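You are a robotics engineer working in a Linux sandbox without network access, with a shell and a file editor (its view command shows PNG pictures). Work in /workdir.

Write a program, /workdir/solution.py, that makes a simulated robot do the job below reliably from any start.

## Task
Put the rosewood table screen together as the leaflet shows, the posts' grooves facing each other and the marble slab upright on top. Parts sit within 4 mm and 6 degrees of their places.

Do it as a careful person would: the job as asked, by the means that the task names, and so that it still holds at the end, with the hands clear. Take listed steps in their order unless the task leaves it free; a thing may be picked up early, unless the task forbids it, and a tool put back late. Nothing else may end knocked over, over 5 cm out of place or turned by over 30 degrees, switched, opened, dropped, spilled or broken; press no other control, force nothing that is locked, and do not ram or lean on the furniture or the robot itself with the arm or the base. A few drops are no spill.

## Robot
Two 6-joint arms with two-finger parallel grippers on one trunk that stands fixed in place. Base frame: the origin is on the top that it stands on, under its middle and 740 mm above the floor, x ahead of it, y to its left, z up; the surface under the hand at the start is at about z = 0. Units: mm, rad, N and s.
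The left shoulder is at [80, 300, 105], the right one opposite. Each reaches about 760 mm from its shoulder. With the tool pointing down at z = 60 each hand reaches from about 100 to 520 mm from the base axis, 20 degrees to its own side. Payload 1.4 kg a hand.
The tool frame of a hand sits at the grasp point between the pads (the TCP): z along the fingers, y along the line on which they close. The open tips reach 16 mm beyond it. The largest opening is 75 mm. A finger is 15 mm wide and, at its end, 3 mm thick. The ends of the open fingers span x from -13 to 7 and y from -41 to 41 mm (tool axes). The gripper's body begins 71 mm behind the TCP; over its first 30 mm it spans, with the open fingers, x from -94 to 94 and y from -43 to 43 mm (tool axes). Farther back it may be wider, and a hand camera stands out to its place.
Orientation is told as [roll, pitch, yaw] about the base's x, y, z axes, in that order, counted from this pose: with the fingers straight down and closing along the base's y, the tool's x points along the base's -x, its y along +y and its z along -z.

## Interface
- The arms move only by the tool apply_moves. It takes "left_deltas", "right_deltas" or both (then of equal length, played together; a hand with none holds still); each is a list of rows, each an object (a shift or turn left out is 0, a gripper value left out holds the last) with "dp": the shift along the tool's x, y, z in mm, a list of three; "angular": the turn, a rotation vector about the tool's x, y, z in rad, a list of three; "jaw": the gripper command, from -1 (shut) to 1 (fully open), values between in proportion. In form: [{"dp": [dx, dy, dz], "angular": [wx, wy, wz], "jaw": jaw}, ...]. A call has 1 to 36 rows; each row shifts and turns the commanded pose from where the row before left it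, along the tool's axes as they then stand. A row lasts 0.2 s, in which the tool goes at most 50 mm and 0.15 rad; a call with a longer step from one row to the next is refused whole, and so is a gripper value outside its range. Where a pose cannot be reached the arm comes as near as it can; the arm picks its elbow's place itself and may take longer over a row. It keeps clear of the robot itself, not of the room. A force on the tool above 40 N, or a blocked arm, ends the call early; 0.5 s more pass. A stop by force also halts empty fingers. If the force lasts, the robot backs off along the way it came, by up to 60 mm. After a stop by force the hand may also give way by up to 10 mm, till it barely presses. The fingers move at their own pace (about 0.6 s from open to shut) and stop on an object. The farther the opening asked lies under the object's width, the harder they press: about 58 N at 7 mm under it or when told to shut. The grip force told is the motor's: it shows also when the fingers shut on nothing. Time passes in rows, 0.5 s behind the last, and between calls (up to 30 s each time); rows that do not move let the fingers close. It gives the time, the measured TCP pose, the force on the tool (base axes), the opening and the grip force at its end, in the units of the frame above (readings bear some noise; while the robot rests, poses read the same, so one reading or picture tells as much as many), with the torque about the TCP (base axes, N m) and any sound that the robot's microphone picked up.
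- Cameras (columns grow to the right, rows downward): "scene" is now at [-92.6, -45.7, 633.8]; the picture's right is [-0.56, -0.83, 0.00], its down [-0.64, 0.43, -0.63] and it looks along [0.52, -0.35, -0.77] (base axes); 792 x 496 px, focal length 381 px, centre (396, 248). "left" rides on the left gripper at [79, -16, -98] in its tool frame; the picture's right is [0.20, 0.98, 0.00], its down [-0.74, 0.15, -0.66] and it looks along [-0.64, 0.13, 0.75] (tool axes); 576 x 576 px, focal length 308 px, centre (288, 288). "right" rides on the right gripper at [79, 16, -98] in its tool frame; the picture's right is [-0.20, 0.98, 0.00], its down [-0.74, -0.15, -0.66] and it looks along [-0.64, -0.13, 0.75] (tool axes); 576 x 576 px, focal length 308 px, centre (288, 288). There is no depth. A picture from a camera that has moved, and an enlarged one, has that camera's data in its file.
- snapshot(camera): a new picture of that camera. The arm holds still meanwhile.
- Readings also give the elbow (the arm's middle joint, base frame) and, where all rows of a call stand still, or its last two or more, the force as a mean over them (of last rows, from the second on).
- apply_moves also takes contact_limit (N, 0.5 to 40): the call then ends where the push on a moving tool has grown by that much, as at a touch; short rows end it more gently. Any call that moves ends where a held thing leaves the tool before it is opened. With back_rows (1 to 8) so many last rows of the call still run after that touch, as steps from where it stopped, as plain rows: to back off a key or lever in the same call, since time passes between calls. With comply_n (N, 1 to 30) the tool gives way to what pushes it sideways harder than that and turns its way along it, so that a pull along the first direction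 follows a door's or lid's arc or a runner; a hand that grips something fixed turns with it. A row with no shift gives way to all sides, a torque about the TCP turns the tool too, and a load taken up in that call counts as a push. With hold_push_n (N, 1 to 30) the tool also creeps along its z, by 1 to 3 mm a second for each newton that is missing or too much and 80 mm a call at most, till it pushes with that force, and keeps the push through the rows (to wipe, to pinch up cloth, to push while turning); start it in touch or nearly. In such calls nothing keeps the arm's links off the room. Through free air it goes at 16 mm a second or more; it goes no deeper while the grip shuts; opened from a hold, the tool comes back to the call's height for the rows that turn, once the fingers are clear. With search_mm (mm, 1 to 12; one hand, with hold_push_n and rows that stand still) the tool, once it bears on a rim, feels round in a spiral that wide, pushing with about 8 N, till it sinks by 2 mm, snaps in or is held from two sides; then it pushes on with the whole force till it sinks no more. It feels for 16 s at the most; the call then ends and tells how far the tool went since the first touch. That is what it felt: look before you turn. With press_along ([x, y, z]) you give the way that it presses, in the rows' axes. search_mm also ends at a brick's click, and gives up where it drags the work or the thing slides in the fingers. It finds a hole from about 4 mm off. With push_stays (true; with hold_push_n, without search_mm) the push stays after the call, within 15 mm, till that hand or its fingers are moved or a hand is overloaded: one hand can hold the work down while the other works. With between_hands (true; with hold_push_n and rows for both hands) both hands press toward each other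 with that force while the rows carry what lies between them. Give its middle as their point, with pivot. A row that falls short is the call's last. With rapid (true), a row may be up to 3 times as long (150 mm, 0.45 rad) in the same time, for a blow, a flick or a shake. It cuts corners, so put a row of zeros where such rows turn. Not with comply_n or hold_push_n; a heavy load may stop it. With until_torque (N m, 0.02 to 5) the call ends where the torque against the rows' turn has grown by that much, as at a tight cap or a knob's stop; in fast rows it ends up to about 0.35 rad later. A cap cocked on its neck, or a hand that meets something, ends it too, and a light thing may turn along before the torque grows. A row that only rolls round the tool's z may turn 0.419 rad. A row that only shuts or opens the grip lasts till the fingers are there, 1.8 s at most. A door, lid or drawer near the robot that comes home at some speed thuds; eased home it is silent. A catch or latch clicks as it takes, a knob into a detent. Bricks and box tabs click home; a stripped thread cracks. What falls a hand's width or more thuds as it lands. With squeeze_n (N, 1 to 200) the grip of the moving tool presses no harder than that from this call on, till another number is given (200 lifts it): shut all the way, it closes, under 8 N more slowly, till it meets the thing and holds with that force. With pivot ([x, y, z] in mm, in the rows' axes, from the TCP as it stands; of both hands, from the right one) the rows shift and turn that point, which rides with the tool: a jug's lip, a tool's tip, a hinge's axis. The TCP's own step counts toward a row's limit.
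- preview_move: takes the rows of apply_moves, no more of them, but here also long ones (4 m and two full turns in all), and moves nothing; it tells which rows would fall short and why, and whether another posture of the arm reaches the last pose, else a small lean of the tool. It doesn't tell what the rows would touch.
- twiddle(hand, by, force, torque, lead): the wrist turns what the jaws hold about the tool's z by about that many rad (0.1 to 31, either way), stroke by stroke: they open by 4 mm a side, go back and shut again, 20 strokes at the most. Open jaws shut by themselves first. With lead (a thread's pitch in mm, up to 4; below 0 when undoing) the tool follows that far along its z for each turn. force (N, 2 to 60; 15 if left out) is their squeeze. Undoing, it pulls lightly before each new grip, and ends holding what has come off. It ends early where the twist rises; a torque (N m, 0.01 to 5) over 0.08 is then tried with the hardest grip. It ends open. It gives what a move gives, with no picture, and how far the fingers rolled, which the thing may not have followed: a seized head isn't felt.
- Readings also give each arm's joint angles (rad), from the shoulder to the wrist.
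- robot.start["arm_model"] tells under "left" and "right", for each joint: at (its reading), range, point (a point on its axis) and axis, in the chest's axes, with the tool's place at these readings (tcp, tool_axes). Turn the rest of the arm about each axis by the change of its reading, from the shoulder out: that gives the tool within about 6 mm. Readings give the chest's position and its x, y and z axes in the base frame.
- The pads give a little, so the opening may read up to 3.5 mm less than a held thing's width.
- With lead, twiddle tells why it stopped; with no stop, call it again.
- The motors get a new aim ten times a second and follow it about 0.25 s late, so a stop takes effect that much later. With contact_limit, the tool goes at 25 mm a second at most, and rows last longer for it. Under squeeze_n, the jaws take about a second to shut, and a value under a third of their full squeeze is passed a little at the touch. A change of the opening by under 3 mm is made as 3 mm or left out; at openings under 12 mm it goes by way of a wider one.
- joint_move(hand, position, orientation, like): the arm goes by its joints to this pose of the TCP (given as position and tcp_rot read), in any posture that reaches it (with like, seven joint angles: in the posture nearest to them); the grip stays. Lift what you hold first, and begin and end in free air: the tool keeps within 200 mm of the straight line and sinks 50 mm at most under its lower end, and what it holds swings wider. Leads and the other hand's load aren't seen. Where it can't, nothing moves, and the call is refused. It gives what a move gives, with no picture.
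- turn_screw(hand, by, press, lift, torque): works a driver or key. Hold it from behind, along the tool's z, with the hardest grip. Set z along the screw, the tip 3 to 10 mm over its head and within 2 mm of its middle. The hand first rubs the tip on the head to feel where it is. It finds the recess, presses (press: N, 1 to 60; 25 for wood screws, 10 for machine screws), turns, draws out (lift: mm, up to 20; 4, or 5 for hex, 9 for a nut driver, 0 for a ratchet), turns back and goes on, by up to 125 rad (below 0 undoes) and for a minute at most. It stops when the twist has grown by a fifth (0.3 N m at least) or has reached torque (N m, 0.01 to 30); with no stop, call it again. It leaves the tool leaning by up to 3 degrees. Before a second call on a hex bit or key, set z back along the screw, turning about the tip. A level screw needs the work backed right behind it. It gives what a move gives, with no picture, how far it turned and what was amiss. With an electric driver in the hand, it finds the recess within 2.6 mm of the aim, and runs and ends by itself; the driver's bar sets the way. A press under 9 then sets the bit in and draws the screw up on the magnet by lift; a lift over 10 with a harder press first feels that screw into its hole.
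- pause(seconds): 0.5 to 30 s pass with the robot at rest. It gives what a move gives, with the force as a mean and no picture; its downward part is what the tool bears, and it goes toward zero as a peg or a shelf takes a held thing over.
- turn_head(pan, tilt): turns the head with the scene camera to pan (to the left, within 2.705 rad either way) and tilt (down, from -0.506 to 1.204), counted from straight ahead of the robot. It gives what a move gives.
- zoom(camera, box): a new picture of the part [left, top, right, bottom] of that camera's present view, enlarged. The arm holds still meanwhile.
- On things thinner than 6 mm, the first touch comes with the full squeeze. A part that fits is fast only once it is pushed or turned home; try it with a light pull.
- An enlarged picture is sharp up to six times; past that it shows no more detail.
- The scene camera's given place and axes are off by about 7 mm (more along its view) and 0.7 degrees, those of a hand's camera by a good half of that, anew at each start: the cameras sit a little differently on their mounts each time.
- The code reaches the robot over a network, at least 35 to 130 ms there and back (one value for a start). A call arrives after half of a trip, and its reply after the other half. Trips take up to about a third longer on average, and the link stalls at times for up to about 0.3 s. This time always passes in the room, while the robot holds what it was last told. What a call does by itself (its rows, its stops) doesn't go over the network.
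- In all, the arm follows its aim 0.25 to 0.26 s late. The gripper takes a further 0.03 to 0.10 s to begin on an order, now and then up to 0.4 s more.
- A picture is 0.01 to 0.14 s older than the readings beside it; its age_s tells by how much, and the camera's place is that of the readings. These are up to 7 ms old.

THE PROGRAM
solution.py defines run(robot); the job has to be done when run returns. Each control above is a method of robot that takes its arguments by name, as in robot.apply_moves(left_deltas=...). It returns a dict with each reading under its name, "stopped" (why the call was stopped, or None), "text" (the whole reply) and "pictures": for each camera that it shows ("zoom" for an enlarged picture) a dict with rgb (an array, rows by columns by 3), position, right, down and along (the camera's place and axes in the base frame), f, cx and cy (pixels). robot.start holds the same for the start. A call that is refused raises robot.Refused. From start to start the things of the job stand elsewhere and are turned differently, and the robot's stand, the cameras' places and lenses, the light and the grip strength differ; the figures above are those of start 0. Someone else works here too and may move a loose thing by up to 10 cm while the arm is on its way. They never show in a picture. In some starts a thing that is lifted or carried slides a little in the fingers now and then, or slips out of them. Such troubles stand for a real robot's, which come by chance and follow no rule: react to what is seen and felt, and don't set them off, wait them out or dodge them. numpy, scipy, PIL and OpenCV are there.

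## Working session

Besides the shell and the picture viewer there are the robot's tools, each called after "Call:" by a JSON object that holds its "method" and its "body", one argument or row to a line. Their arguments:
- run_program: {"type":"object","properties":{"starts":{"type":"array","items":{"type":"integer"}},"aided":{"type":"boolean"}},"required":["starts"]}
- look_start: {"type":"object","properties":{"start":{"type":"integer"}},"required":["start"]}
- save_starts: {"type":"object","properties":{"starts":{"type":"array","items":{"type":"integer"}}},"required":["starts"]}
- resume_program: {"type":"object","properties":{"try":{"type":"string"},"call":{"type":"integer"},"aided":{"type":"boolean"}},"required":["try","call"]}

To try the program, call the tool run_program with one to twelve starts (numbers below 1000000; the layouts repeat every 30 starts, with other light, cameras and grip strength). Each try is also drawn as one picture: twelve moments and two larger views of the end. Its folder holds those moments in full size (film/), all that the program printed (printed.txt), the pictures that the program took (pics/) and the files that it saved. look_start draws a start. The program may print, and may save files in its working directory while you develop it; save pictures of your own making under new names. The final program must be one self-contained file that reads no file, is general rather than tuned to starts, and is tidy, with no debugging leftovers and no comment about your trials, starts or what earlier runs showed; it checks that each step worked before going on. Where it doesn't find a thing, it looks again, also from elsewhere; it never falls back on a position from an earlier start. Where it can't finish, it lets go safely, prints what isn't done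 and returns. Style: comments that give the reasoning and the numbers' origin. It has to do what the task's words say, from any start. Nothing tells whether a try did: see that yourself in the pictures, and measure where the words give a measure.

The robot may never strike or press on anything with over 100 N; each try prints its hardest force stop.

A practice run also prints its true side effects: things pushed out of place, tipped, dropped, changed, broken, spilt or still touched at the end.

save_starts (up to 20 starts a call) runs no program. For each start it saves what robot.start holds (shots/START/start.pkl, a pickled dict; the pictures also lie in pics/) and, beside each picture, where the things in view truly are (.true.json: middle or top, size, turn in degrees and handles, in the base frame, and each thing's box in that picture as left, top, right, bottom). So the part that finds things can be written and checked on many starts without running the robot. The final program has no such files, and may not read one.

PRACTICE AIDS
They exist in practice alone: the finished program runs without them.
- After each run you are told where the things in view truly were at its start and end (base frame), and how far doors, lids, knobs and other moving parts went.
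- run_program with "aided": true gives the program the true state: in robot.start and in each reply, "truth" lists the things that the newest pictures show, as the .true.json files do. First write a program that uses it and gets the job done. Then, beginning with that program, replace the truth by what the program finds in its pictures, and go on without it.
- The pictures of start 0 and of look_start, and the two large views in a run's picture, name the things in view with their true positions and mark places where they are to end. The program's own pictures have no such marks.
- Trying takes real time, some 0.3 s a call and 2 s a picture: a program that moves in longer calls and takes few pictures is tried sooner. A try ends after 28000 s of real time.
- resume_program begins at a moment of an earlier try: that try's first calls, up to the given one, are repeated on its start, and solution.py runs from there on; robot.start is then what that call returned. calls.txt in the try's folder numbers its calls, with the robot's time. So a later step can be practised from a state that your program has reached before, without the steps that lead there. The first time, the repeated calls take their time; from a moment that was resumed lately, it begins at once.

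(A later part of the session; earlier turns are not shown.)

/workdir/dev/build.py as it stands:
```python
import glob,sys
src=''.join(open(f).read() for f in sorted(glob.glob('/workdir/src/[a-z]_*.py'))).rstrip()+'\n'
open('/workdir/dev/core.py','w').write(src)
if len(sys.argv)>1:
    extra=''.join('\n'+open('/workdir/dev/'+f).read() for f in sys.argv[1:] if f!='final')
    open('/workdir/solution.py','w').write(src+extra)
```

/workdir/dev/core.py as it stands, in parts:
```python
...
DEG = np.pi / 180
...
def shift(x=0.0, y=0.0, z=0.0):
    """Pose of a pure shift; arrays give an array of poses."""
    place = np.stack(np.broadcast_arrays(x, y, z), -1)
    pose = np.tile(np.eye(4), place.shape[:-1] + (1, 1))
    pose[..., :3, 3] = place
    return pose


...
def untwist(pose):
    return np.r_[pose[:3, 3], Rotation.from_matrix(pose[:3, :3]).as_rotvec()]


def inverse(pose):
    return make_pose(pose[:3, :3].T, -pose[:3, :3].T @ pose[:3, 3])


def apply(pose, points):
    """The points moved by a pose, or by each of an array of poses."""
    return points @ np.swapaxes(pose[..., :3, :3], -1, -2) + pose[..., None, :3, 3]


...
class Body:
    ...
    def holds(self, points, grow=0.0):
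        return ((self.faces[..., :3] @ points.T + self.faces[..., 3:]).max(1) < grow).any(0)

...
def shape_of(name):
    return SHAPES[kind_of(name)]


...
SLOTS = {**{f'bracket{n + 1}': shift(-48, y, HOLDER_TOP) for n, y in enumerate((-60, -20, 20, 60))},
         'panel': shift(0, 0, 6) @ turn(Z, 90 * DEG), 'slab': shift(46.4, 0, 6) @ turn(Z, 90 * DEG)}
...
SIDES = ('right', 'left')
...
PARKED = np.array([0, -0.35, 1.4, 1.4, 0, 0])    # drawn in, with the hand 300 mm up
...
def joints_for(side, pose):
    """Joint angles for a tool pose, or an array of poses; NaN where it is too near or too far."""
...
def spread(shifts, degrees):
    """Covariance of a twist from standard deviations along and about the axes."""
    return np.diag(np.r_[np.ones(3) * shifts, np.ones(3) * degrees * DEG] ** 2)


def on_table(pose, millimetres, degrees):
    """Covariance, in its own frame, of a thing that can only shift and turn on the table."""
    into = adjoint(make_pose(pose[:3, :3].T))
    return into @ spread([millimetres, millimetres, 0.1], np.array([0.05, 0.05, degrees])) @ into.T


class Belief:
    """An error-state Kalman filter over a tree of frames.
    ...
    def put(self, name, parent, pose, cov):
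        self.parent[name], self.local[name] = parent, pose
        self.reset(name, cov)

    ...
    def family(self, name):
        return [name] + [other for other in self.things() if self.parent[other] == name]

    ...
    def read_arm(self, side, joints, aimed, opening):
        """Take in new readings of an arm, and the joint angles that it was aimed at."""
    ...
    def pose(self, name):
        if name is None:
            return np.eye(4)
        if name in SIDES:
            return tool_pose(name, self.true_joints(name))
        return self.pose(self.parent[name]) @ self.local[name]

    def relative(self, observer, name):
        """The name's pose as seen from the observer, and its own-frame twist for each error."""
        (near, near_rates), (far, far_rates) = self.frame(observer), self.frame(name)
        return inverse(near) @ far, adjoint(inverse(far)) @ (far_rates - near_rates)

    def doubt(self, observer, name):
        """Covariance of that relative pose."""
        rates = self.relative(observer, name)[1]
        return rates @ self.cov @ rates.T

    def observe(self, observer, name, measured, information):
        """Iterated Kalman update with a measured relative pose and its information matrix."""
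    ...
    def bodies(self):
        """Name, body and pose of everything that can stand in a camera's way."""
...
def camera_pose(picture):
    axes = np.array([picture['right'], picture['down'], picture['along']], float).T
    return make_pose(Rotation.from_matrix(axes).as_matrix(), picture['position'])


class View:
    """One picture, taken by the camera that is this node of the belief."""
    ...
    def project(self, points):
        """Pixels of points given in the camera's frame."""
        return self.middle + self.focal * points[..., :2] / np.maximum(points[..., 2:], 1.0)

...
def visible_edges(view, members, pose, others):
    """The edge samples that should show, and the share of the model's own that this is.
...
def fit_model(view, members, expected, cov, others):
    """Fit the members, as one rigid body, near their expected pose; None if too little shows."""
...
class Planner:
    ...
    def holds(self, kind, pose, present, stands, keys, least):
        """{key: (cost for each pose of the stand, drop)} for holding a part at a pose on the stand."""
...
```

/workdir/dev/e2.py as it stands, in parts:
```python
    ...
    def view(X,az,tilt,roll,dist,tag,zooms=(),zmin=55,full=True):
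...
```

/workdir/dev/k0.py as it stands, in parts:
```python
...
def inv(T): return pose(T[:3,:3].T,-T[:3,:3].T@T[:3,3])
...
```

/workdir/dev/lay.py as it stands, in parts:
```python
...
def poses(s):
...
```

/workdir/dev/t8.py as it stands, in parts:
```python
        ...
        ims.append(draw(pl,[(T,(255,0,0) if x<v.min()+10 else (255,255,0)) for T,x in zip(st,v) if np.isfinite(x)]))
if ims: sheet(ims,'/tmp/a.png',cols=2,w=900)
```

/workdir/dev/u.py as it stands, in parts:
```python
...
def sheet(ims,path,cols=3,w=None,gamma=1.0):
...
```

View /workdir/start0/pics/000_scene.png

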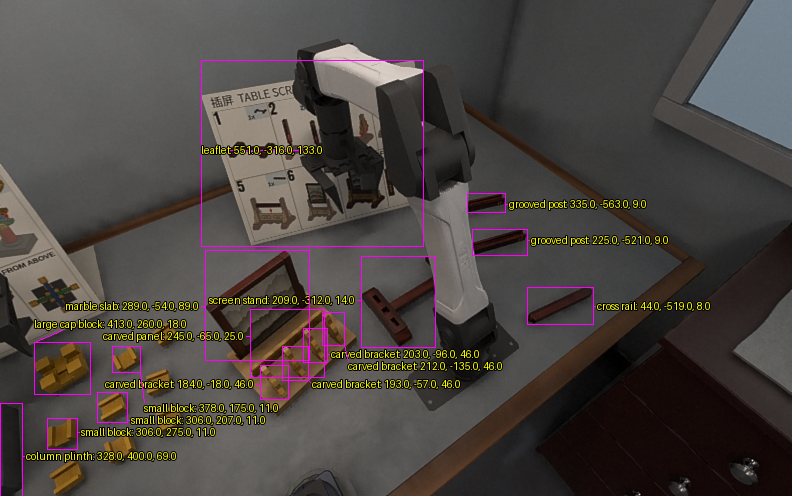

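```bash
cd /workdir/dev; python lay.py; cat u.py; cat k0.py | head -60; cat ../solution.py | head -80
```

```text
0 S (209,-312,92) P (225,-521,76) (335,-563,73) R (44,-519,-98) H (245,-65,-76) L (551,-316,-104) C (328,400,-90)
1 S (229,-199,-82) P (340,-385,86) (280,-416,79) R (120,-441,80) H (218,48,-56) L (548,-311,-109) C 
2 S (247,-188,-143) P (194,-400,89) (252,-411,99) R (347,-389,-125) H (182,43,-96) L (511,-197,-89) C 
3 S (277,34,-122) P (159,-185,122) (256,-196,91) R (348,-186,62) H (323,266,-81) L (545,31,-82) C 
4 S (254,-291,137) P (141,-495,68) (324,-572,81) R (407,-563,-81) H (333,-48,-76) L (542,-257,-88) C (328,400,-90)
5 S (304,-107,171) P (335,-412,91) (200,-392,59) R (346,-259,-137) H (379,93,-83) L  C 
6 S (257,-329,-94) P (117,-469,63) (192,-515,86) R (539,-577,39) H (365,-90,-98) L (571,-257,-90) C (328,400,-90)
7 S (276,-239,75) P (172,-434,95) (274,-437,78) R (376,-465,63) H (209,12,-73) L  C 
8 S (273,-202,74) P (174,-445,62) (390,-440,94) R (116,-108,-68) H (355,44,-88) L (532,-305,-89) C 
9 S (201,-191,83) P (162,-377,84) (252,-406,81) R (394,-279,136) H (291,30,-108) L  C 
10 S (274,-70,-143) P (154,-277,82) (254,-309,113) R (15,-136,9) H (259,182,-118) L (543,-117,-84) C 
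11 S (231,22,23) P (154,-172,107) (229,-203,95) R (322,-226,-113) H (314,251,-77) L (507,-96,-99) C 
12 S (270,-301,-59) P (91,-466,80) (322,-556,85) R (415,-354,-98) H (206,-55,-92) L  C (328,400,-90)
13 S (317,-216,180) P (169,-403,62) (257,-445,100) R (408,-417,-69) H (224,-11,-118) L  C 
14 S (203,-232,-90) P (183,-470,58) (319,-338,101) R (314,-165,95) H (223,56,-71) L  C 
15 S (98,-145,-15) P (172,-324,92) (299,-407,72) R (300,-141,-69) H (164,58,-75) L (538,-214,-92) C 
16 S (229,-207,-101) P (178,-415,63) (284,-418,114) R (391,-548,-119) H (334,48,-57) L  C 
17 S (252,-267,-5) P (209,-461,70) (288,-456,91) R (444,-474,-22) H (169,-53,-66) L (504,-139,-95) C 
18 S (264,-325,-8) P (335,-556,95) (263,-510,85) R (210,-508,96) H (186,-68,-101) L (542,-345,-73) C (328,400,-90)
19 S (228,-339,-103) P (220,-556,84) (280,-549,91) R (323,-578,-90) H (284,-74,-104) L  C (328,400,-90)
20 S (357,-204,91) P (162,-416,76) (250,-424,67) R (414,-426,-99) H (345,23,-101) L  C 
21 S (215,-174,-116) P (148,-417,81) (213,-396,86) R (388,-161,84) H (264,63,-122) L (539,-264,-84) C 
22 S (273,-291,169) P (197,-535,91) (347,-566,104) R (11,-490,98) H (252,-73,-90) L  C (328,400,-90)
23 S (286,-218,25) P (160,-456,105) R (455,-483,-50) H (352,11,-119) L  C 
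24 S (243,-223,-96) P (140,-411,103) (258,-441,104) R (379,-343,91) H (312,19,-72) L  C 
25 S (185,-125,8) P (293,-397,103) (214,-405,87) R (262,-261,4) H (267,104,-75) L (472,-251,-96) C 
26 S (186,-96,-163) P (161,-315,67) (301,-298,97) R (353,-109,-76) H (233,142,-106) L (538,-167,-91) C 
27 S (281,94,-144) P (77,142,41) (86,-35,33) R (167,-97,-106) H (345,394,-113) L (499,-37,-131) C 
28 S (367,-204,-67) P (141,-373,85) (226,-451,68) R (355,-430,94) H (233,25,-74) L  C 
29 S (308,-342,-162) P (142,-475,113) (239,-540,92) R (377,-576,-60) H (232,-76,-90) L (587,-289,-93) C (328,400,-90)
['carved bracket', 'carved panel', 'column plinth', 'cross rail', 'grooved post', 'large cap block', 'leaflet', 'marble slab', 'screen stand', 'slotted holder', 'small block']
import cv2, numpy as np
def sheet(ims,path,cols=3,w=None,gamma=1.0):
    ims=[np.asarray(i) for i in ims]
    if w: ims=[cv2.resize(i,(w,int(i.shape[0]*w/i.shape[1])),interpolation=cv2.INTER_AREA) for i in ims]
    H=max(i.shape[0] for i in ims);W=max(i.shape[1] for i in ims);rows=(len(ims)+cols-1)//cols
    o=np.zeros((H*rows,W*cols,3),np.uint8)
    for k,i in enumerate(ims): o[k//cols*H:k//cols*H+i.shape[0],k%cols*W:k%cols*W+i.shape[1]]=i
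    if gamma!=1: o=(255*(o/255.)**gamma).astype(np.uint8)
    cv2.imwrite(path,o[...,::-1])
import numpy as np, pickle, time
from scipy.spatial.transform import Rotation
def rot(v): return Rotation.from_rotvec(v).as_matrix()
def rotvec(R): return Rotation.from_matrix(R).as_rotvec()
def Rx(a): c,s=np.cos(a),np.sin(a); return np.array([[1,0,0],[0,c,-s],[0,s,c]])
def Ry(a): c,s=np.cos(a),np.sin(a); return np.array([[c,0,s],[0,1,0],[-s,0,c]])
def Rz(a): c,s=np.cos(a),np.sin(a); return np.array([[c,-s,0],[s,c,0],[0,0,1]])
def pose(R=np.eye(3),p=(0,0,0)):
    T=np.eye(4);T[:3,:3]=R;T[:3,3]=p;return T
def inv(T): return pose(T[:3,:3].T,-T[:3,:3].T@T[:3,3])
R0=np.diag([-1.,1,-1])
BASE={'left':np.array([60.,300,0]),'right':np.array([60.,-300,0])}
LO=np.array([-2.58,-1.536,0.035,-1.536,-1.536,-2.059]);HI=np.array([2.58,2.059,3.054,1.536,1.536,2.059])
def fk(h,q):
    A=Rz(q[0]);p=BASE[h]+A@[20,0,105]
    p=p+A@Ry(q[1])@[0,0,264]
    p=p+A@Ry(q[1]+q[2]-np.pi/2)@[245,0,60]
    B=A@Ry(q[1]+q[2]+q[3]-np.pi)
    p=p+B@[0,0,-74]
    R=B@Rx(q[4])@Rz(q[5])@R0
    return pose(R,p+R@[44,0,166.25])
def ik(h,T):
    R=T[:3,:3];W=T[:3,3]-R@[44,0,166.25]-BASE[h]
    q0=np.arctan2(W[1],W[0]);M=Rz(-q0)@R@R0
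    side=np.arcsin(np.clip(-M[1,2],-1,1));al=np.arctan2(M[0,2],M[2,2]);roll=np.arctan2(M[1,0],M[1,1])
    r=np.hypot(W[0],W[1])-20+74*np.sin(al);z=W[2]-105+74*np.cos(al)
    L1,L2=264,np.hypot(245,60);d=np.hypot(r,z)
    if d>L1+L2-0.5: return None
    q1=np.arctan2(r,z)-np.arccos((L1**2+d*d-L2**2)/(2*L1*d))
    q2=np.pi-np.arccos((L1**2+L2**2-d*d)/(2*L1*L2))+np.arctan2(60,245)
    return np.array([q0,q1,q2,al+np.pi-q1-q2,side,roll])
def margin(q): return -9 if q is None else min((q-LO).min(),(HI-q).min())
def read(r,h):
    return pose(Rotation.from_euler('xyz',r[h+'_tcp_rot']).as_matrix()@R0,r[h+'_position'])
def tool(p,az,tilt,roll=0):
    """tool leaning by tilt toward azimuth az; roll 0 = camera on the low side"""
    return pose(Rz(np.radians(az))@Ry(-np.radians(tilt))@R0@Rz(np.radians(roll)),p)
class Arm:
    def __init__(s,robot,h):
        s.r=robot;s.h=h;s.cmd=read(robot.start,h);s.last=robot.start;s.jaw=1
    def send(s,Ts,jaw=None,**kw):
        rows=[]
        for T in Ts:
            D=inv(s.cmd)@T;rows.append({'dp':D[:3,3].tolist(),'angular':rotvec(D[:3,:3]).tolist()});s.cmd=T
        if jaw is not None: rows[0]['jaw']=jaw
        for i in range(0,len(rows),36):
            s.last=s.r.apply_moves(**{s.h+'_deltas':rows[i:i+36]},**kw)
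            if s.last['stopped']: print('STOP',s.last['stopped']);break
        return s.last
    def joint(s,T):
        a,b=ik(s.h,s.cmd),ik(s.h,T);assert margin(b)>0,(T,b)
        n=1
        while 1:
            Ts=[fk(s.h,a+(b-a)*k/n) for k in range(n+1)]
            if all(np.linalg.norm(x[:3,3]-y[:3,3])<35 and np.linalg.norm(rotvec(x[:3,:3].T@y[:3,:3]))<0.13 for x,y in zip(Ts,Ts[1:])):break
            n+=1
        return s.send(Ts[1:]+[T])
    def line(s,T,step=20,**kw):
        A=s.cmd;w=rotvec(A[:3,:3].T@T[:3,:3]);d=T[:3,3]-A[:3,3]
        n=max(1,int(np.ceil(max(np.linalg.norm(d)/step,np.linalg.norm(w)/0.1))))
import numpy as np, pickle, time
from scipy.spatial.transform import Rotation
def rot(v): return Rotation.from_rotvec(v).as_matrix()
def rotvec(R): return Rotation.from_matrix(R).as_rotvec()
def Rx(a): c,s=np.cos(a),np.sin(a); return np.array([[1,0,0],[0,c,-s],[0,s,c]])
def Ry(a): c,s=np.cos(a),np.sin(a); return np.array([[c,0,s],[0,1,0],[-s,0,c]])
def Rz(a): c,s=np.cos(a),np.sin(a); return np.array([[c,-s,0],[s,c,0],[0,0,1]])
def pose(R=np.eye(3),p=(0,0,0)):
    T=np.eye(4);T[:3,:3]=R;T[:3,3]=p;return T
def inv(T): return pose(T[:3,:3].T,-T[:3,:3].T@T[:3,3])
R0=np.diag([-1.,1,-1])
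BASE={'left':np.array([60.,300,0]),'right':np.array([60.,-300,0])}
LO=np.array([-2.58,-1.536,0.035,-1.536,-1.536,-2.059]);HI=np.array([2.58,2.059,3.054,1.536,1.536,2.059])
def fk(h,q):
    A=Rz(q[0]);p=BASE[h]+A@[20,0,105]
    p=p+A@Ry(q[1])@[0,0,264]
    p=p+A@Ry(q[1]+q[2]-np.pi/2)@[245,0,60]
    B=A@Ry(q[1]+q[2]+q[3]-np.pi)
    p=p+B@[0,0,-74]
    R=B@Rx(q[4])@Rz(q[5])@R0
    return pose(R,p+R@[44,0,166.25])
def ik(h,T):
    R=T[:3,:3];W=T[:3,3]-R@[44,0,166.25]-BASE[h]
    q0=np.arctan2(W[1],W[0]);M=Rz(-q0)@R@R0
    side=np.arcsin(np.clip(-M[1,2],-1,1));al=np.arctan2(M[0,2],M[2,2]);roll=np.arctan2(M[1,0],M[1,1])
    r=np.hypot(W[0],W[1])-20+74*np.sin(al);z=W[2]-105+74*np.cos(al)
    L1,L2=264,np.hypot(245,60);d=np.hypot(r,z)
    if d>L1+L2-0.5: return None
    q1=np.arctan2(r,z)-np.arccos((L1**2+d*d-L2**2)/(2*L1*d))
    q2=np.pi-np.arccos((L1**2+L2**2-d*d)/(2*L1*L2))+np.arctan2(60,245)
    return np.array([q0,q1,q2,al+np.pi-q1-q2,side,roll])
def margin(q): return -9 if q is None else min((q-LO).min(),(HI-q).min())
def read(r,h):
    return pose(Rotation.from_euler('xyz',r[h+'_tcp_rot']).as_matrix()@R0,r[h+'_position'])
def tool(p,az,tilt,roll=0):
    """tool leaning by tilt toward azimuth az; roll 0 = camera on the low side"""
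    return pose(Rz(np.radians(az))@Ry(-np.radians(tilt))@R0@Rz(np.radians(roll)),p)
class Arm:
    def __init__(s,robot,h):
        s.r=robot;s.h=h;s.cmd=read(robot.start,h);s.last=robot.start;s.jaw=1
    def send(s,Ts,jaw=None,**kw):
        rows=[]
        for T in Ts:
            D=inv(s.cmd)@T;rows.append({'dp':D[:3,3].tolist(),'angular':rotvec(D[:3,:3]).tolist()});s.cmd=T
        if jaw is not None: rows[0]['jaw']=jaw
        for i in range(0,len(rows),36):
            s.last=s.r.apply_moves(**{s.h+'_deltas':rows[i:i+36]},**kw)
            if s.last['stopped']: print('STOP',s.last['stopped']);break
        return s.last
    def joint(s,T):
        a,b=ik(s.h,s.cmd),ik(s.h,T);assert margin(b)>0,(T,b)
        n=1
        while 1:
            Ts=[fk(s.h,a+(b-a)*k/n) for k in range(n+1)]
            if all(np.linalg.norm(x[:3,3]-y[:3,3])<35 and np.linalg.norm(rotvec(x[:3,:3].T@y[:3,:3]))<0.13 for x,y in zip(Ts,Ts[1:])):break
            n+=1
        return s.send(Ts[1:]+[T])
    def line(s,T,step=20,**kw):
        A=s.cmd;w=rotvec(A[:3,:3].T@T[:3,:3]);d=T[:3,3]-A[:3,3]
        n=max(1,int(np.ceil(max(np.linalg.norm(d)/step,np.linalg.norm(w)/0.1))))
        return s.send([pose(A[:3,:3]@rot(w*k/n),A[:3,3]+d*k/n) for k in range(1,n+1)],**kw)
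    def T(s): return read(s.last,s.h)
def proj(p,X):
    d=np.asarray(X,float)-p['position'];z=d@p['along']
    return np.stack([p['cx']+p['f']*(d@p['right'])/z,p['cy']+p['f']*(d@p['down'])/z],-1)
def run(robot):
    np.set_printoptions(precision=1,suppress=True,linewidth=200)
    A=Arm(robot,'right');rng=np.random.default_rng(0)
    A.line(tool([340,-300,150],0,20))
    G=tool([350,-250,150],50,45);A.joint(G)
    def J():
        a=np.array(A.last['right_joint angles']);return (np.array([a[0],a[1],a[3],a[4],np.pi/2-a[5],-a[6]])+ik('right',A.T()))/2
    def rep(tag,E,Q): print(tag,'pos mean',np.mean(E,0),'std',np.std(E,0).round(2).tolist(),'joint mean',np.mean(Q,0)*1000,'std',np.std(Q,0)*1000,flush=True)
    def trial(tag,rows,n=10):
        E=[];Q=[]
        for k in range(n):
            T=pose(p=rng.uniform(-2,2,3)*[1,1,0])@G
            A.send(rows(T));E.append(A.T()[:3,3]-T[:3,3]);Q.append(J()-ik('right',T))
        rep(tag,E,Q)
    up=lambda T,h:pose(p=[0,0,h])@T
```

```bash
cd /workdir/dev; python build.py; export OMP_NUM_THREADS=1 OPENBLAS_NUM_THREADS=1; nohup python t5.py $(seq 0 29) > /tmp/t5.out 2>&1 &
cd /workdir/dev; python - <<'E'
import pickle,numpy as np
from core import *
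np.set_printoptions(precision=1,suppress=True,linewidth=200)
for f in ('006_start3','007_start8'):
    L=pickle.load(open(f'/workdir/runs/{f}/log.pkl','rb'))
    print(f,len(L))
    for e in L:
        p=e['pic'];d=''
        if e['cam']!='scene':
            q=joints_for(e['cam'],e['T']);d=(joints_for(e['cam'],e['cmd'])-q)*1000,e['cmd'][:3,3]-e['T'][:3,3]
        print(e['tag'],e['cam'],p['rgb'].shape,round(p['f']),d)
r=pickle.load(open('/workdir/shots/8/start.pkl','rb'));print(r.keys());print({k:v for k,v in r['pictures']['right'].items() if k!='rgb'})
E
```

```text
006_start3 27
side2 scene (496, 792, 3) 929 
side2 scene (496, 792, 3) 1824 
front scene (496, 792, 3) 929 
front scene (496, 792, 3) 1824 
stand right (576, 576, 3) 308 (array([-0.1,  1.3,  1.7, -3.1, -4.9, -5.3]), array([ 0.8,  0.1, -0.7]))
stand right (576, 576, 3) 807 (array([-0.1,  1.3,  1.7, -3.1, -4.9, -5.3]), array([ 0.8,  0.1, -0.7]))
stand right (576, 576, 3) 1110 (array([-0.1,  1.3,  1.7, -3.1, -4.9, -5.3]), array([ 0.8,  0.1, -0.7]))
stand right (576, 576, 3) 1110 (array([-0.1,  1.3,  1.7, -3.1, -4.9, -5.3]), array([ 0.8,  0.1, -0.7]))
stand near right (576, 576, 3) 308 (array([ -4.8,  11. , -14.7,   8.5,  -1.8,   3.1]), array([2.6, 0.3, 0.3]))
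stand near right (576, 576, 3) 807 (array([ -4.8,  11. , -14.7,   8.5,  -1.8,   3.1]), array([2.6, 0.3, 0.3]))
stand side right (576, 576, 3) 308 (array([  0. , -11.4,   7.3,   3.3,  -3.3,  -0.3]), array([ 0. , -2.6,  1.9]))
stand side right (576, 576, 3) 807 (array([  0. , -11.4,   7.3,   3.3,  -3.3,  -0.3]), array([ 0. , -2.6,  1.9]))
stand end right (576, 576, 3) 308 (array([-9.7, -9. ,  7.1, -3.2, 11.6, 13.4]), array([ 0.4, -1.2, -0.3]))
stand end right (576, 576, 3) 807 (array([-9.7, -9. ,  7.1, -3.2, 11.6, 13.4]), array([ 0.4, -1.2, -0.3]))
post right (576, 576, 3) 308 (array([ -5.4,  13.8, -11.5,   3.4,  -3.2,   0. ]), array([ 2.7, -0.5,  0. ]))
post right (576, 576, 3) 740 (array([ -5.4,  13.8, -11.5,   3.4,  -3.2,   0. ]), array([ 2.7, -0.5,  0. ]))
post right (576, 576, 3) 1480 (array([ -5.4,  13.8, -11.5,   3.4,  -3.2,   0. ]), array([ 2.7, -0.5,  0. ]))
post right (576, 576, 3) 1480 (array([ -5.4,  13.8, -11.5,   3.4,  -3.2,   0. ]), array([ 2.7, -0.5,  0. ]))
post top right (576, 576, 3) 308 (array([-10.2,  -5.7,   9.1,   4.2,   7.6,  16.8]), array([-2.1, -0.7, -0.9]))
post top right (576, 576, 3) 1480 (array([-10.2,  -5.7,   9.1,   4.2,   7.6,  16.8]), array([-2.1, -0.7, -0.9]))
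post top right (576, 576, 3) 1480 (array([-10.2,  -5.7,   9.1,   4.2,   7.6,  16.8]), array([-2.1, -0.7, -0.9]))
rail right (576, 576, 3) 308 (array([ 1.8,  5.6, -4. , -4.1, -4. , -5.2]), array([ 1.9,  0.8, -0.8]))
rail right (576, 576, 3) 740 (array([ 1.8,  5.6, -4. , -4.1, -4. , -5.2]), array([ 1.9,  0.8, -0.8]))
rail right (576, 576, 3) 1480 (array([ 1.8,  5.6, -4. , -4.1, -4. , -5.2]), array([ 1.9,  0.8, -0.8]))
rail right (576, 576, 3) 1480 (array([ 1.8,  5.6, -4. , -4.1, -4. , -5.2]), array([ 1.9,  0.8, -0.8]))
rail end right (576, 576, 3) 308 (array([ -5.5, -10.2,  10.6,  -7.1,   8.6,   9.9]), array([-0.5, -0.3, -0. ]))
rail end right (576, 576, 3) 1480 (array([ -5.5, -10.2,  10.6,  -7.1,   8.6,   9.9]), array([-0.5, -0.3, -0. ]))
007_start8 55
h0 right (576, 576, 3) 308 (array([ 0.8,  6. ,  4.5, -3.1, -2.2,  5.3]), array([ 0.3, -0.1, -3.1]))
h0 right (576, 576, 3) 987 (array([ 0.8,  6. ,  4.5, -3.1, -2.2,  5.3]), array([ 0.3, -0.1, -3.1]))
h0 right (576, 576, 3) 1268 (array([ 0.8,  6. ,  4.5, -3.1, -2.2,  5.3]), array([ 0.3, -0.1, -3.1]))
h0 right (576, 576, 3) 1268 (array([ 0.8,  6. ,  4.5, -3.1, -2.2,  5.3]), array([ 0.3, -0.1, -3.1]))
h1 right (576, 576, 3) 308 (array([-3. ,  9.4,  3.4,  2.4,  6.7,  8. ]), array([-0.8, -0.5, -3.6]))
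h1 right (576, 576, 3) 807 (array([-3. ,  9.4,  3.4,  2.4,  6.7,  8. ]), array([-0.8, -0.5, -3.6]))
h1 right (576, 576, 3) 807 (array([-3. ,  9.4,  3.4,  2.4,  6.7,  8. ]), array([-0.8, -0.5, -3.6]))
h2 right (576, 576, 3) 308 (array([  7.5,  -8.8,  -5. ,   2.6,  -9.2, -11.7]), array([-1.5,  0.3,  3.6]))
h2 right (576, 576, 3) 987 (array([  7.5,  -8.8,  -5. ,   2.6,  -9.2, -11.7]), array([-1.5,  0.3,  3.6]))
h2 right (576, 576, 3) 807 (array([  7.5,  -8.8,  -5. ,   2.6,  -9.2, -11.7]), array([-1.5,  0.3,  3.6]))
h3 right (576, 576, 3) 308 (array([ 3.1,  7. , -9.2, -5.8, -6.7, -9.8]), array([1.9, 3.2, 1.3]))
h3 right (576, 576, 3) 807 (array([ 3.1,  7. , -9.2, -5.8, -6.7, -9.8]), array([1.9, 3.2, 1.3]))
h3 right (576, 576, 3) 807 (array([ 3.1,  7. , -9.2, -5.8, -6.7, -9.8]), array([1.9, 3.2, 1.3]))
h4 right (576, 576, 3) 308 (array([ -3. ,  14.2, -16.9,  14.3,  10.4,  16.2]), array([2. , 0.5, 0.5]))
h4 right (576, 576, 3) 1268 (array([ -3. ,  14.2, -16.9,  14.3,  10.4,  16.2]), array([2. , 0.5, 0.5]))
h4 right (576, 576, 3) 1268 (array([ -3. ,  14.2, -16.9,  14.3,  10.4,  16.2]), array([2. , 0.5, 0.5]))
hs scene (496, 792, 3) 1940 
hs scene (496, 792, 3) 1948 
hs scene (496, 792, 3) 1948 
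s0 right (576, 576, 3) 308 (array([ 1.9,  3.7,  6.2, -3.7, 12.3, -5.1]), array([ 0.1,  2.4, -1. ]))
s1 right (576, 576, 3) 308 (array([ 124.7,    nan,    nan,    nan, -113.7, -776. ]), array([-16.8,  23.8, -21.8]))
s2 right (576, 576, 3) 308 (array([-209.4, -213.6,  180.7, -231.1,  126.8, -294.7]), array([  7.6, -14.5,  -0.1]))
s3 right (576, 576, 3) 308 (array([-205.8, -211.2,  151.6, -141.6,   93.6, -305. ]), array([  5.2, -11.1,   1.2]))
s4 right (576, 576, 3) 308 (array([-248.8, -161.5,  108.4, -134.9,  130.1, -221.8]), array([ 13.1, -20.7,   3.5]))
s5 right (576, 576, 3) 308 (array([-127.3, -125.6,   86.6,  -83.1,   29.8, -384.6]), array([17.5, -2.9,  0.9]))
s6 right (576, 576, 3) 308 (array([-120.1,    nan,    nan,    nan,   81.9, -337.2]), array([-24.7,   2.1,   2.2]))
s7 right (576, 576, 3) 308 (array([-209. , -287.6,  181.3, -133.7,  154.7, -238. ]), array([-17.9, -15.8,   6.9]))
s8 right (576, 576, 3) 308 (array([-160.6, -251.6,  135.9, -139.1,  153.8, -244.8]), array([ -6.6, -17.8,  15.6]))
s9 right (576, 576, 3) 308 (array([ -68.1, -147.2,   25.9,  -49.6,  -11.2, -373.6]), array([-3.8, -3.1, 12.8]))
s10 right (576, 576, 3) 308 (array([-206.9, -258.8,  128.6,  -84. ,  144.8, -228.5]), array([  2.5, -17.9,  22.1]))
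s11 right (576, 576, 3) 308 (array([ -87. ,    nan,    nan,    nan,   57.3, -357.5]), array([-32. ,  -5.6,  -3.1]))
s12 right (576, 576, 3) 308 (array([ -51.3,  -65.5,  -26.6,    1.1,  -35.9, -408.8]), array([ 0.8,  4.7, 11. ]))
s13 right (576, 576, 3) 308 (array([  11.2,    nan,    nan,    nan,  -15.2, -453. ]), array([-13.2,   3.5,   7.6]))
s14 right (576, 576, 3) 308 (array([-380.5, -299.9,  301.5,  -61.6,  282.2,  -22. ]), array([-40.4,  -5.7,  -9.1]))
s15 right (576, 576, 3) 308 (array([-165.9, -175.4,   44.8,  -35.9,   93.3, -268.8]), array([ 6.1, -9.9, 18.7]))
s16 right (576, 576, 3) 308 (array([ 262.6,  -63.9,   19.9,   94.6, -185.1, -545. ]), array([-17.3,  10.3,   8.1]))
s17 right (576, 576, 3) 308 (array([-115.7, -382.9,  161.3,  -92.6,  140.1,  -97. ]), array([-32.1,  -9.6,  19.2]))
s18 right (576, 576, 3) 308 (array([ 146.7,  -80.2,  -13.3,   48.7, -163.6, -485.8]), array([-8.1, 21.4, 18. ]))
s19 right (576, 576, 3) 308 (array([ 171.5, -410.6,  186.3, -153.1, -109.3, -355.2]), array([-16.8,  14.5,  17.2]))
s20 right (576, 576, 3) 308 (array([ -98.1, -404.9,  225.1, -172.2,  168.4,  -94.6]), array([-11.9,   4.2,  36.4]))
s21 right (576, 576, 3) 308 (array([ 403. ,    nan,    nan,    nan, -206.9, -617. ]), array([-38.8,   7.4,   0.2]))
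s22 right (576, 576, 3) 308 (array([  66.7, -424.1,  191.2, -122.4,    2.2, -273.2]), array([-42. ,  -6. ,  14.3]))
s23 right (576, 576, 3) 308 (array([-173.7, -483.9,  272.5, -142.4,  223.6,  -68.8]), array([-38.6,  -1.1,  12. ]))
s24 right (576, 576, 3) 308 (array([   1.5, -382.5,   86.4,  -30.8,   32.8, -363.1]), array([-50.5,  -3.2,  43. ]))
s25 right (576, 576, 3) 308 (array([ 137.8, -315.4,   34.6,   72.5,  -70. , -508.2]), array([-9.3, 11.8, 48.7]))
s26 right (576, 576, 3) 308 (array([ -30.8, -306.2,   24. ,  -23.1,   38.6, -317.8]), array([-16.3,  -2.4,  58.1]))
s27 right (576, 576, 3) 308 (array([   5.8, -335.3,   39.5,  -10.8,   -4.1, -375.1]), array([-31.7,  -0.8,  50.1]))
s28 right (576, 576, 3) 308 (array([ -48.2, -408.8,  118. ,  -48.5,   87.2, -291.5]), array([-40.9, -14.9,  54.8]))
s29 right (576, 576, 3) 308 (array([-227.8,    nan,    nan,    nan,  217.1, -229.5]), array([-33.3,  23.2,  28.3]))
s30 right (576, 576, 3) 308 (array([  -7.9, -426.9,  126.7, -122.9,   62.1, -358.6]), array([-8.6,  6.4, 51.9]))
s31 right (576, 576, 3) 308 (array([ -61.5, -331.6,   49.3,   -8.3,   44. , -295. ]), array([-16.2,  -2. ,  55. ]))
s32 right (576, 576, 3) 308 (array([ -55. , -430.6,  121.6,  -29.2,   70.8, -308. ]), array([-47.5,   4.1,  35.4]))
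s33 right (576, 576, 3) 308 (array([ 309.7,    nan,    nan,    nan, -204.7, -639.3]), array([-32.2,  19.8,  29.8]))
s34 right (576, 576, 3) 308 (array([-265.7,    nan,    nan,    nan,  221. , -142.4]), array([-49.3,  20. ,  23.1]))
s35 right (576, 576, 3) 308 (array([ -25.7, -282.9,   15.2,   14.3,  -19. , -337.3]), array([-5.1,  3.4, 53.5]))
dict_keys(['stopped', 'text', 't', 'left_position', 'left_tcp_rot', 'left_ft_force', 'left_wrist_torque', 'left_gripper_width', 'left_gripper_force', 'left_joint angles', 'left_elbow', 'right_position', 'right_tcp_rot', 'right_ft_force', 'right_wrist_torque', 'right_gripper_width', 'right_gripper_force', 'right_joint angles', 'right_elbow', 'chest position', 'chest axes', 'head pan, tilt', 'pictures', 'arm_model'])
{'position': array([ 321.6, -280.3,  221.3]), 'right': array([ 0.2,  1. , -0. ]), 'down': array([ 0.8, -0.2,  0.6]), 'along': array([ 0.6, -0.1, -0.8]), 'f': 308.3, 'cx': 288.0, 'cy': 288.0, 'age_s': 0.04}
```

```bash
cd /workdir/dev; cat > ov.py <<'E'
from core import *
def overlay(view,members,pose,others,text='',crop=True,size=420,extra=None):
    edges,_=visible_edges(view,members,pose,others)
    px=view.project(apply(pose,edges.points))
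    im=(255*(view.rgb/255)**0.7).astype(np.uint8)
    if len(px) and crop:
        lo=px.min(0)-15;hi=px.max(0)+15;c=(lo+hi)/2;h=max(hi-lo)/2
    else: c=view.size/2;h=max(view.size)/2
    s=size/(2*h);M=np.array([[s,0,size/2-s*c[0]],[0,s,size/2-s*c[1]]])
    im=cv2.warpAffine(im,M,(size,size),flags=cv2.INTER_AREA if s<1 else cv2.INTER_CUBIC)
    for p,w in zip(px,edges.weights):
        q=M@[*p,1];cv2.circle(im,(int(round(q[0])),int(round(q[1]))),0,(0,255,0) if w==1 else (0,255,255),1)
    cv2.putText(im,text,(3,12),0,0.4,(255,255,0),1)
    return im
E
cat > t9.py <<'E'
import pickle,time,sys
from ov import *
from lay import poses
from u import sheet
import k0
np.set_printoptions(precision=1,suppress=True,linewidth=200)
f=sys.argv[1];s=int(f.split('start')[1]);L=pickle.load(open(f'/workdir/runs/{f}/log.pkl','rb'));P=poses(s)
B=Belief();rng=np.random.default_rng(0)
for h in SIDES: B.read_arm(h,PARKED.copy(),PARKED,75)
for n,T in P.items():
    if n in SLOTS: B.put(n,'holder',SLOTS[n],spread(0.5,0.8))
    else: B.put(n,None,shift(*rng.normal(0,3,2))@T,on_table(T,4,1.5))
ims=[];last=None
for e in L:
    cam=e['cam'];p=e['pic'];E=camera_pose(p)
    if cam=='scene':
        B.put('head',None,E,spread(.3,.03));node='scene'
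        if node not in B.parent: B.put(node,'head',np.eye(4),spread([4,4,7],.5))
    else:
        node='right camera'
        if node not in B.parent: mount=inverse(e['T'])@E;B.put(node,cam,mount,spread([2.5,2.5,4],.3))
        q=joints_for(cam,E@inverse(mount))
        if np.isnan(q).any(): continue
        a=joints_for(cam,e['cmd']);B.read_arm(cam,q,a if np.abs(a-q).max()<.05 else q,75)
        if last==e['tag'] : continue
    last=e['tag'];view=View(node,p)
    for n in ('stand','holder','post1','post2','rail'):
        t=time.time();fam=B.family(n);members=[(shape_of(m),np.eye(4) if m==n else B.local[m]) for m in fam]
        back=inverse(B.pose(node));others=[(b,back@T,2.0) for o,b,T in B.bodies() if o not in fam and not b.holds(apply(inverse(T),B.pose(node)[None,:3,3]),3)[0]]
        exp=B.relative(node,n)[0];cov=B.doubt(node,n)
        if visible_edges(view,members,exp,others)[1]<.3: continue
        fit=fit_model(view,members,exp,cov,others)
        if fit is None: continue
        d=untwist(inverse(exp)@fit.pose);m=d@np.linalg.solve(cov+np.linalg.inv(fit.information+1e-6*np.eye(6)),d)
        txt=f"{e['tag']} {n} sup {fit.support:.2f} shown {fit.shown:.2f} chi {m:.0f}"
        print(txt,d[:3],d[3:]/DEG,'sd',np.sqrt(cov.diagonal()[:3]),'%.1fs'%(time.time()-t))
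        ims.append(overlay(view,members,fit.pose,others,txt))
        if fit.support>.5: B.observe(node,n,fit.pose,fit.information)
for n in ('stand','holder','post1','post2','rail'): print(n,untwist(inverse(P[n])@B.pose(n))*[1,1,1,57,57,57])
print(untwist(inverse(mount)@B.local['right camera'])*[1,1,1,57,57,57]);print(B.terms['right']/DEG)
sheet(ims[:16],'/tmp/a.png',cols=4)
E
export OMP_NUM_THREADS=1 OPENBLAS_NUM_THREADS=1; python t9.py 006_start3; cat /tmp/t5.out
```

```text
stand stand sup 0.78 shown 0.99 chi 7 [  8.9 -15.2   3.5] [-3.  -0.   0.7] sd [16.8 12.7 14.6] 0.3s
stand rail sup 0.83 shown 0.37 chi 1 [ 3.7 -4.6 -0. ] [-0.  -0.   1.3] sd [5.9 5.3 0.5] 0.1s
stand near stand sup 0.73 shown 0.93 chi 1 [ 0.1  0.3 -0.2] [-0.1  0.  -0. ] sd [2.6 1.3 1.9] 0.2s
stand near rail sup 0.78 shown 0.37 chi 1 [ 0.1  0.1 -0.4] [ 0.1 -0.   0. ] sd [0.3 0.6 0.5] 0.0s
stand side stand sup 0.73 shown 0.81 chi 6 [ -0.6 -11.4  -2.2] [-0.4  0.1  0.3] sd [5.3 5.2 3.3] 0.2s
stand side post2 sup 0.68 shown 1.00 chi 2 [-0.1  1.5  5.1] [ 0.2 -0.  -0. ] sd [0.3 4.5 4.5] 0.1s
stand side rail sup 0.75 shown 1.00 chi 1 [-0.2 -0.4 -0.2] [ 0.1 -0.   0.4] sd [0.3 0.6 0.3] 0.0s
stand end stand sup 0.68 shown 0.97 chi 3 [ 3.1  0.2 -1.1] [-0.3 -0.2 -0.3] sd [3.5 2.3 4.8] 0.1s
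stand end holder sup 0.74 shown 0.34 chi 5 [-6.3 -5.   0.3] [ 0.  -0.1  0.1] sd [5.3 4.6 0.3] 0.2s
stand end post2 sup 0.55 shown 0.37 chi 1 [-0.   0.3 -0.2] [ 0. -0. -0.] sd [0.2 0.4 0.4] 0.0s
stand end rail sup 0.71 shown 0.34 chi 1 [-0.1 -0.1 -0.1] [ 0.  0. -0.] sd [0.3 0.3 0.2] 0.0s
post stand sup 0.78 shown 0.35 chi 2 [ 2.1  0.1 -1.9] [ 0.1 -0.4  0.1] sd [2.  2.2 1.7] 0.1s
post post1 sup 0.55 shown 0.23 chi 1 [0.  5.  0.8] [-0.1  0.   0. ] sd [0.5 4.1 4.2] 0.1s
post post2 sup 0.70 shown 1.00 chi 2 [-0.5 -0.5 -0.5] [ 0.1 -0.   0. ] sd [0.4 0.3 0.4] 0.0s
post rail sup 0.80 shown 1.00 chi 3 [ 0.2 -0.  -0.4] [ 0.1  0.1 -0.4] sd [0.2 0.2 0.3] 0.0s
post top stand sup 0.69 shown 0.96 chi 7 [ 2.3 -3.  -2.4] [ 0.1 -0.1  0.4] sd [3.3 2.7 2.9] 0.1s
post top holder sup 0.57 shown 0.50 chi 14 [-0.7 -0.3  0.9] [ 0.2  0.  -0. ] sd [0.4 0.6 0.2] 0.1s
post top post1 sup 0.51 shown 1.00 chi 4 [-0.3 -1.2 -0.6] [-0.4 -0.   0. ] sd [0.3 0.6 0.4] 0.0s
post top post2 sup 0.58 shown 1.00 chi 1 [-0.1 -0.2 -0.1] [-0. -0. -0.] sd [0.2 0.1 0.3] 0.0s
post top rail sup 0.62 shown 0.87 chi 0 [ 0.  -0.1 -0. ] [ 0.  0. -0.] sd [0.2 0.2 0.2] 0.0s
rail rail sup 0.70 shown 0.93 chi 12 [-0.5  0.4 -3.1] [0.2 0.3 0. ] sd [1.8 1.7 0.9] 0.1s
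rail end stand sup 0.72 shown 0.59 chi 2 [ 1.6 -0.8 -1.7] [-0.1 -0.3 -0. ] sd [1.5 1.9 1.6] 0.1s
rail end post2 sup 0.65 shown 0.79 chi 1 [-0.  -0.2  0. ] [ 0. -0.  0.] sd [0.3 0.2 0.4] 0.0s
rail end rail sup 0.39 shown 1.00 chi 2 [ 0.3  0.2 -0.5] [ 0.1  0.  -0.1] sd [0.4 0.2 0.3] 0.0s
stand [ 3.6  1.  -0.   0.  -0.1 -0.4]
holder [-1.4 -3.7  0.1 -0.  -0.  -0.1]
post1 [ 0.   3.1  2.1 -0.6  0.   0. ]
post2 [ 0.   2.9  3.8  0.3  0.  -0. ]
rail [-5.3 -0.9 -0.1  0.   0.   0.1]
[ 2.7 -1.5  7.1 -0.1 -0.1 -0.1]
[[ 0.5 -0.1 -0.8  0.6 -3.  -0.6]
 [ 0.   0.1  0.2  0.2 -0.1  0. ]
 [ 0.  -0.   0.   0.  -0.1  0. ]
 [-0.1 -0.1  0.  -0.   0.   0.1]
 [-0.1  0.  -0.   0.1  0.1 -0. ]
 [ 0.  -0.1 -0.1 -0.1  0.1 -0.1]]
0 13s stand:r>(320,-320,135)t0 p1:rt72 p2:rt72 p2:rt55 b1:rt55 b2:rt55 STUCK
1 13s stand:r>(380,-100,-30)t0 p2:rt63 p1:rt72 p1:lt48 b1:rt55 b2:rt55 b4:lt10 STUCK
2 13s p1:rt55 stand:r>(241,-181,-44)t20 stand:r>(240,-180,-30)t44 p2:rt72 p2:rt36 b3:rt10 STUCK
3 12s p2:rt55 p1:r>(49,-146,-163)t18 p1:lt55 p1:lt36 b1:lt55 STUCK
4 16s stand:r>(320,-340,135)t15 p1:rt72 p2:r>(323,-519,36)t0 p2:rt55 p2:rt55 b1:rt55 b2:rt55 STUCK
5 16s stand:r>(280,-100,-165)t0 p2:rt55 p1:rt55 p1:rt55 b1:rt55 b2:rt55 b3:lt55 b4:lt55 panel:rt30d16 rail:rt30 slab:rt58
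```

View /tmp/a.png

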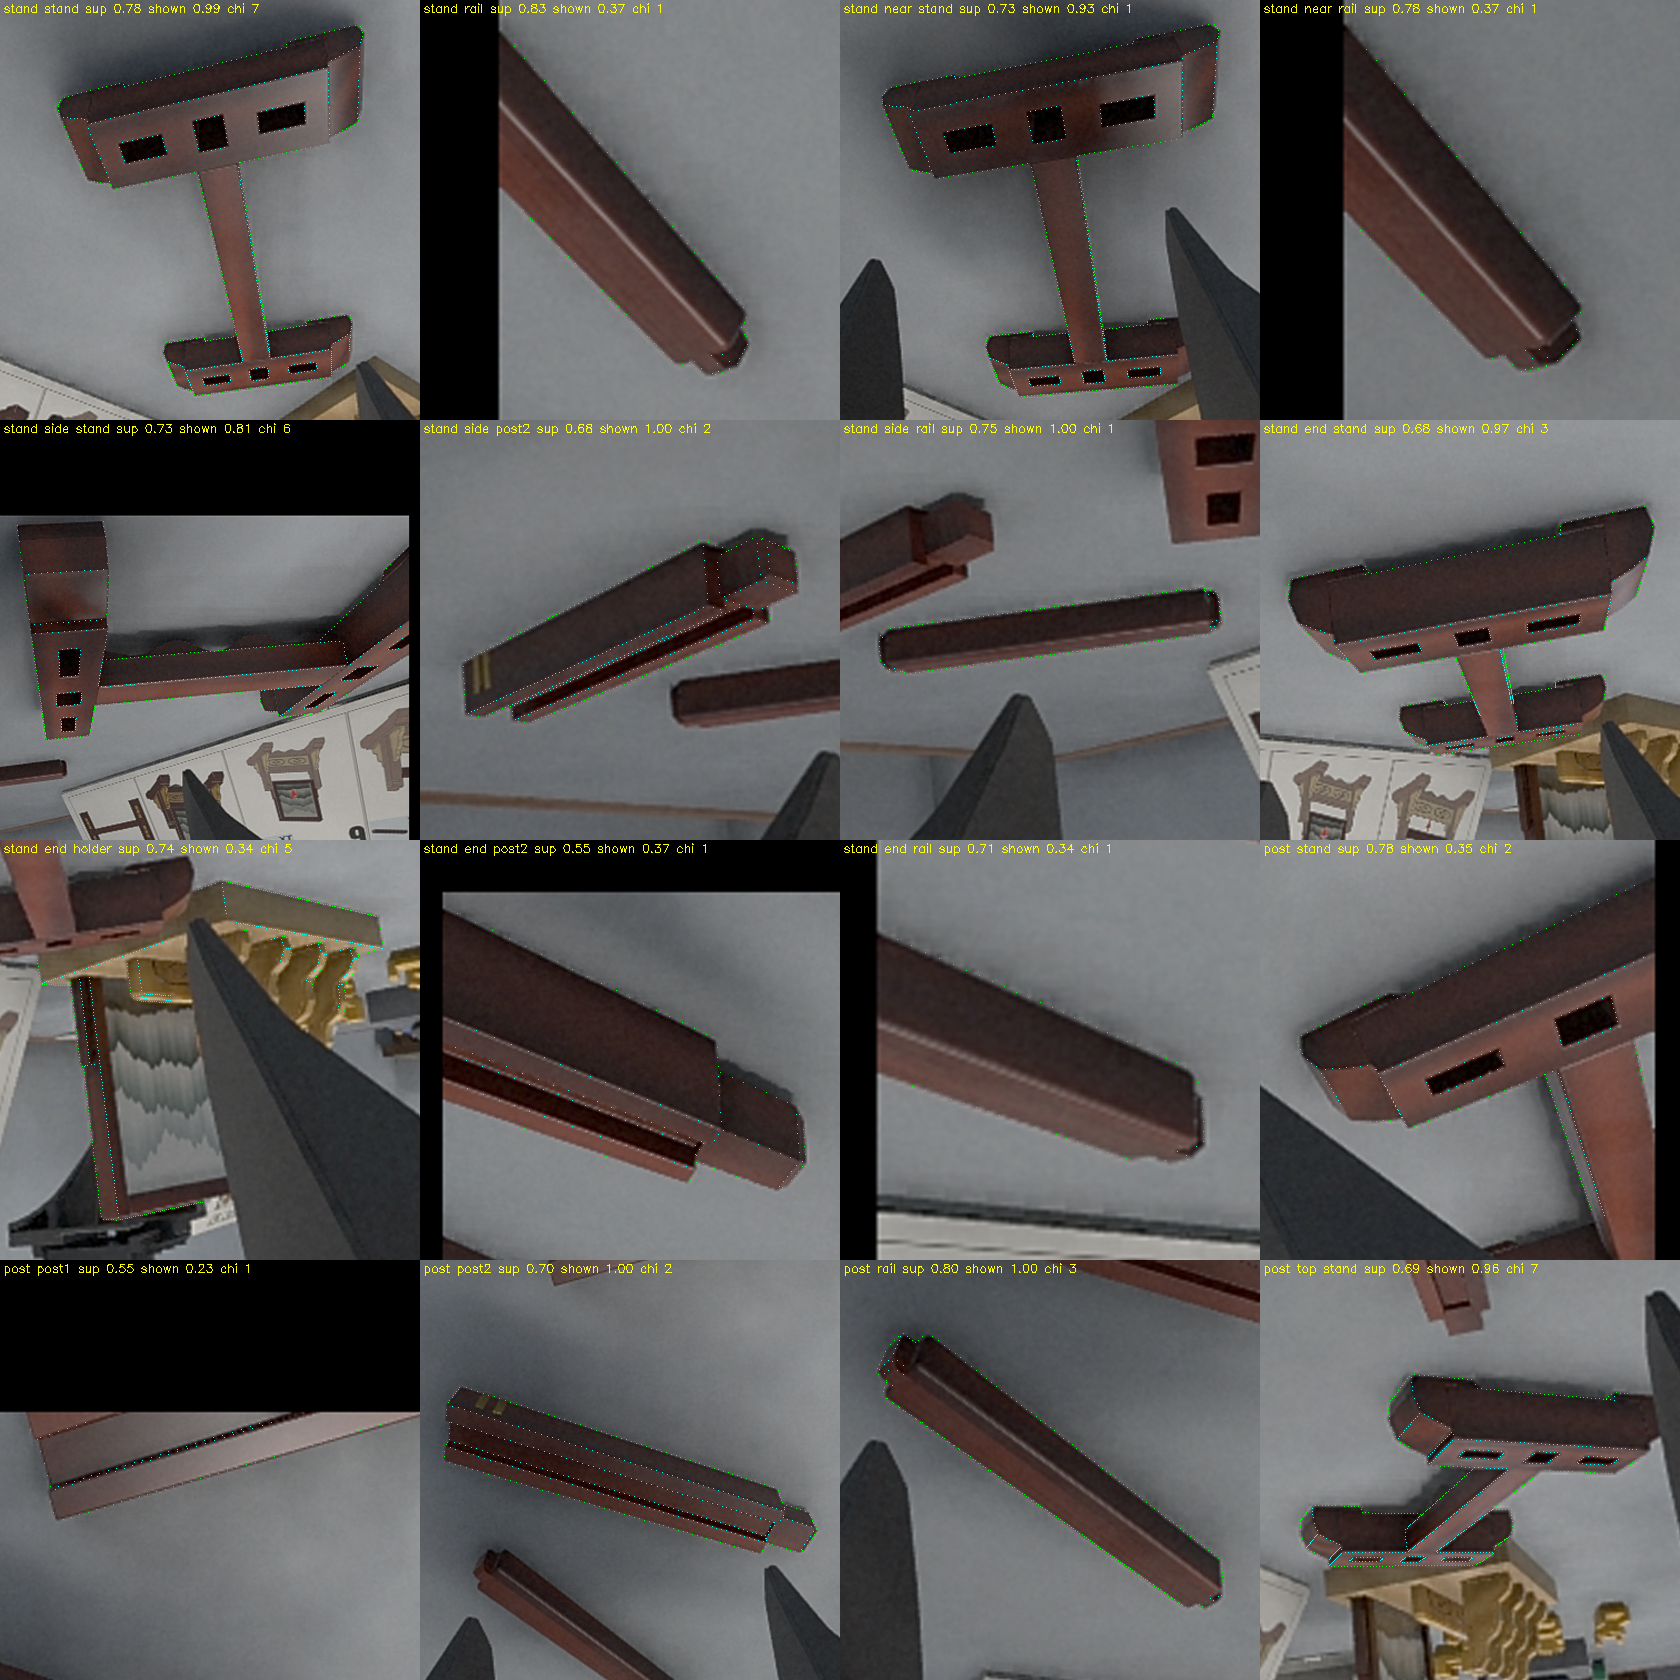

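```bash
cd /workdir/dev; python - <<'E'
import pickle,numpy as np
from u import sheet
L=pickle.load(open('/workdir/runs/006_start3/log.pkl','rb'))
sheet([L[i]['pic']['rgb'] for i in (0,14,18,24)],'/tmp/a.png',cols=2,w=600,gamma=.7)
E
ls /workdir/runs/004_start3/pics /workdir/runs/005_start3/pics | head -60
```

```text
/workdir/runs/004_start3/pics:
000_left.json
000_left.png
000_right.json
000_right.png
000_scene.json
000_scene.png
001_zoom.json
001_zoom.png
002_zoom.json
002_zoom.png
003_zoom.json
003_zoom.png
004_zoom.json
004_zoom.png
005_zoom.json
005_zoom.png
006_zoom.json
006_zoom.png
007_zoom.json
007_zoom.png
008_zoom.json
008_zoom.png
009_zoom.json
009_zoom.png
010_zoom.json
010_zoom.png
011_zoom.json
011_zoom.png
012_zoom.json
012_zoom.png

/workdir/runs/005_start3/pics:
000_left.json
000_left.png
000_right.json
000_right.png
000_scene.json
000_scene.png
080_right.json
080_right.png
```

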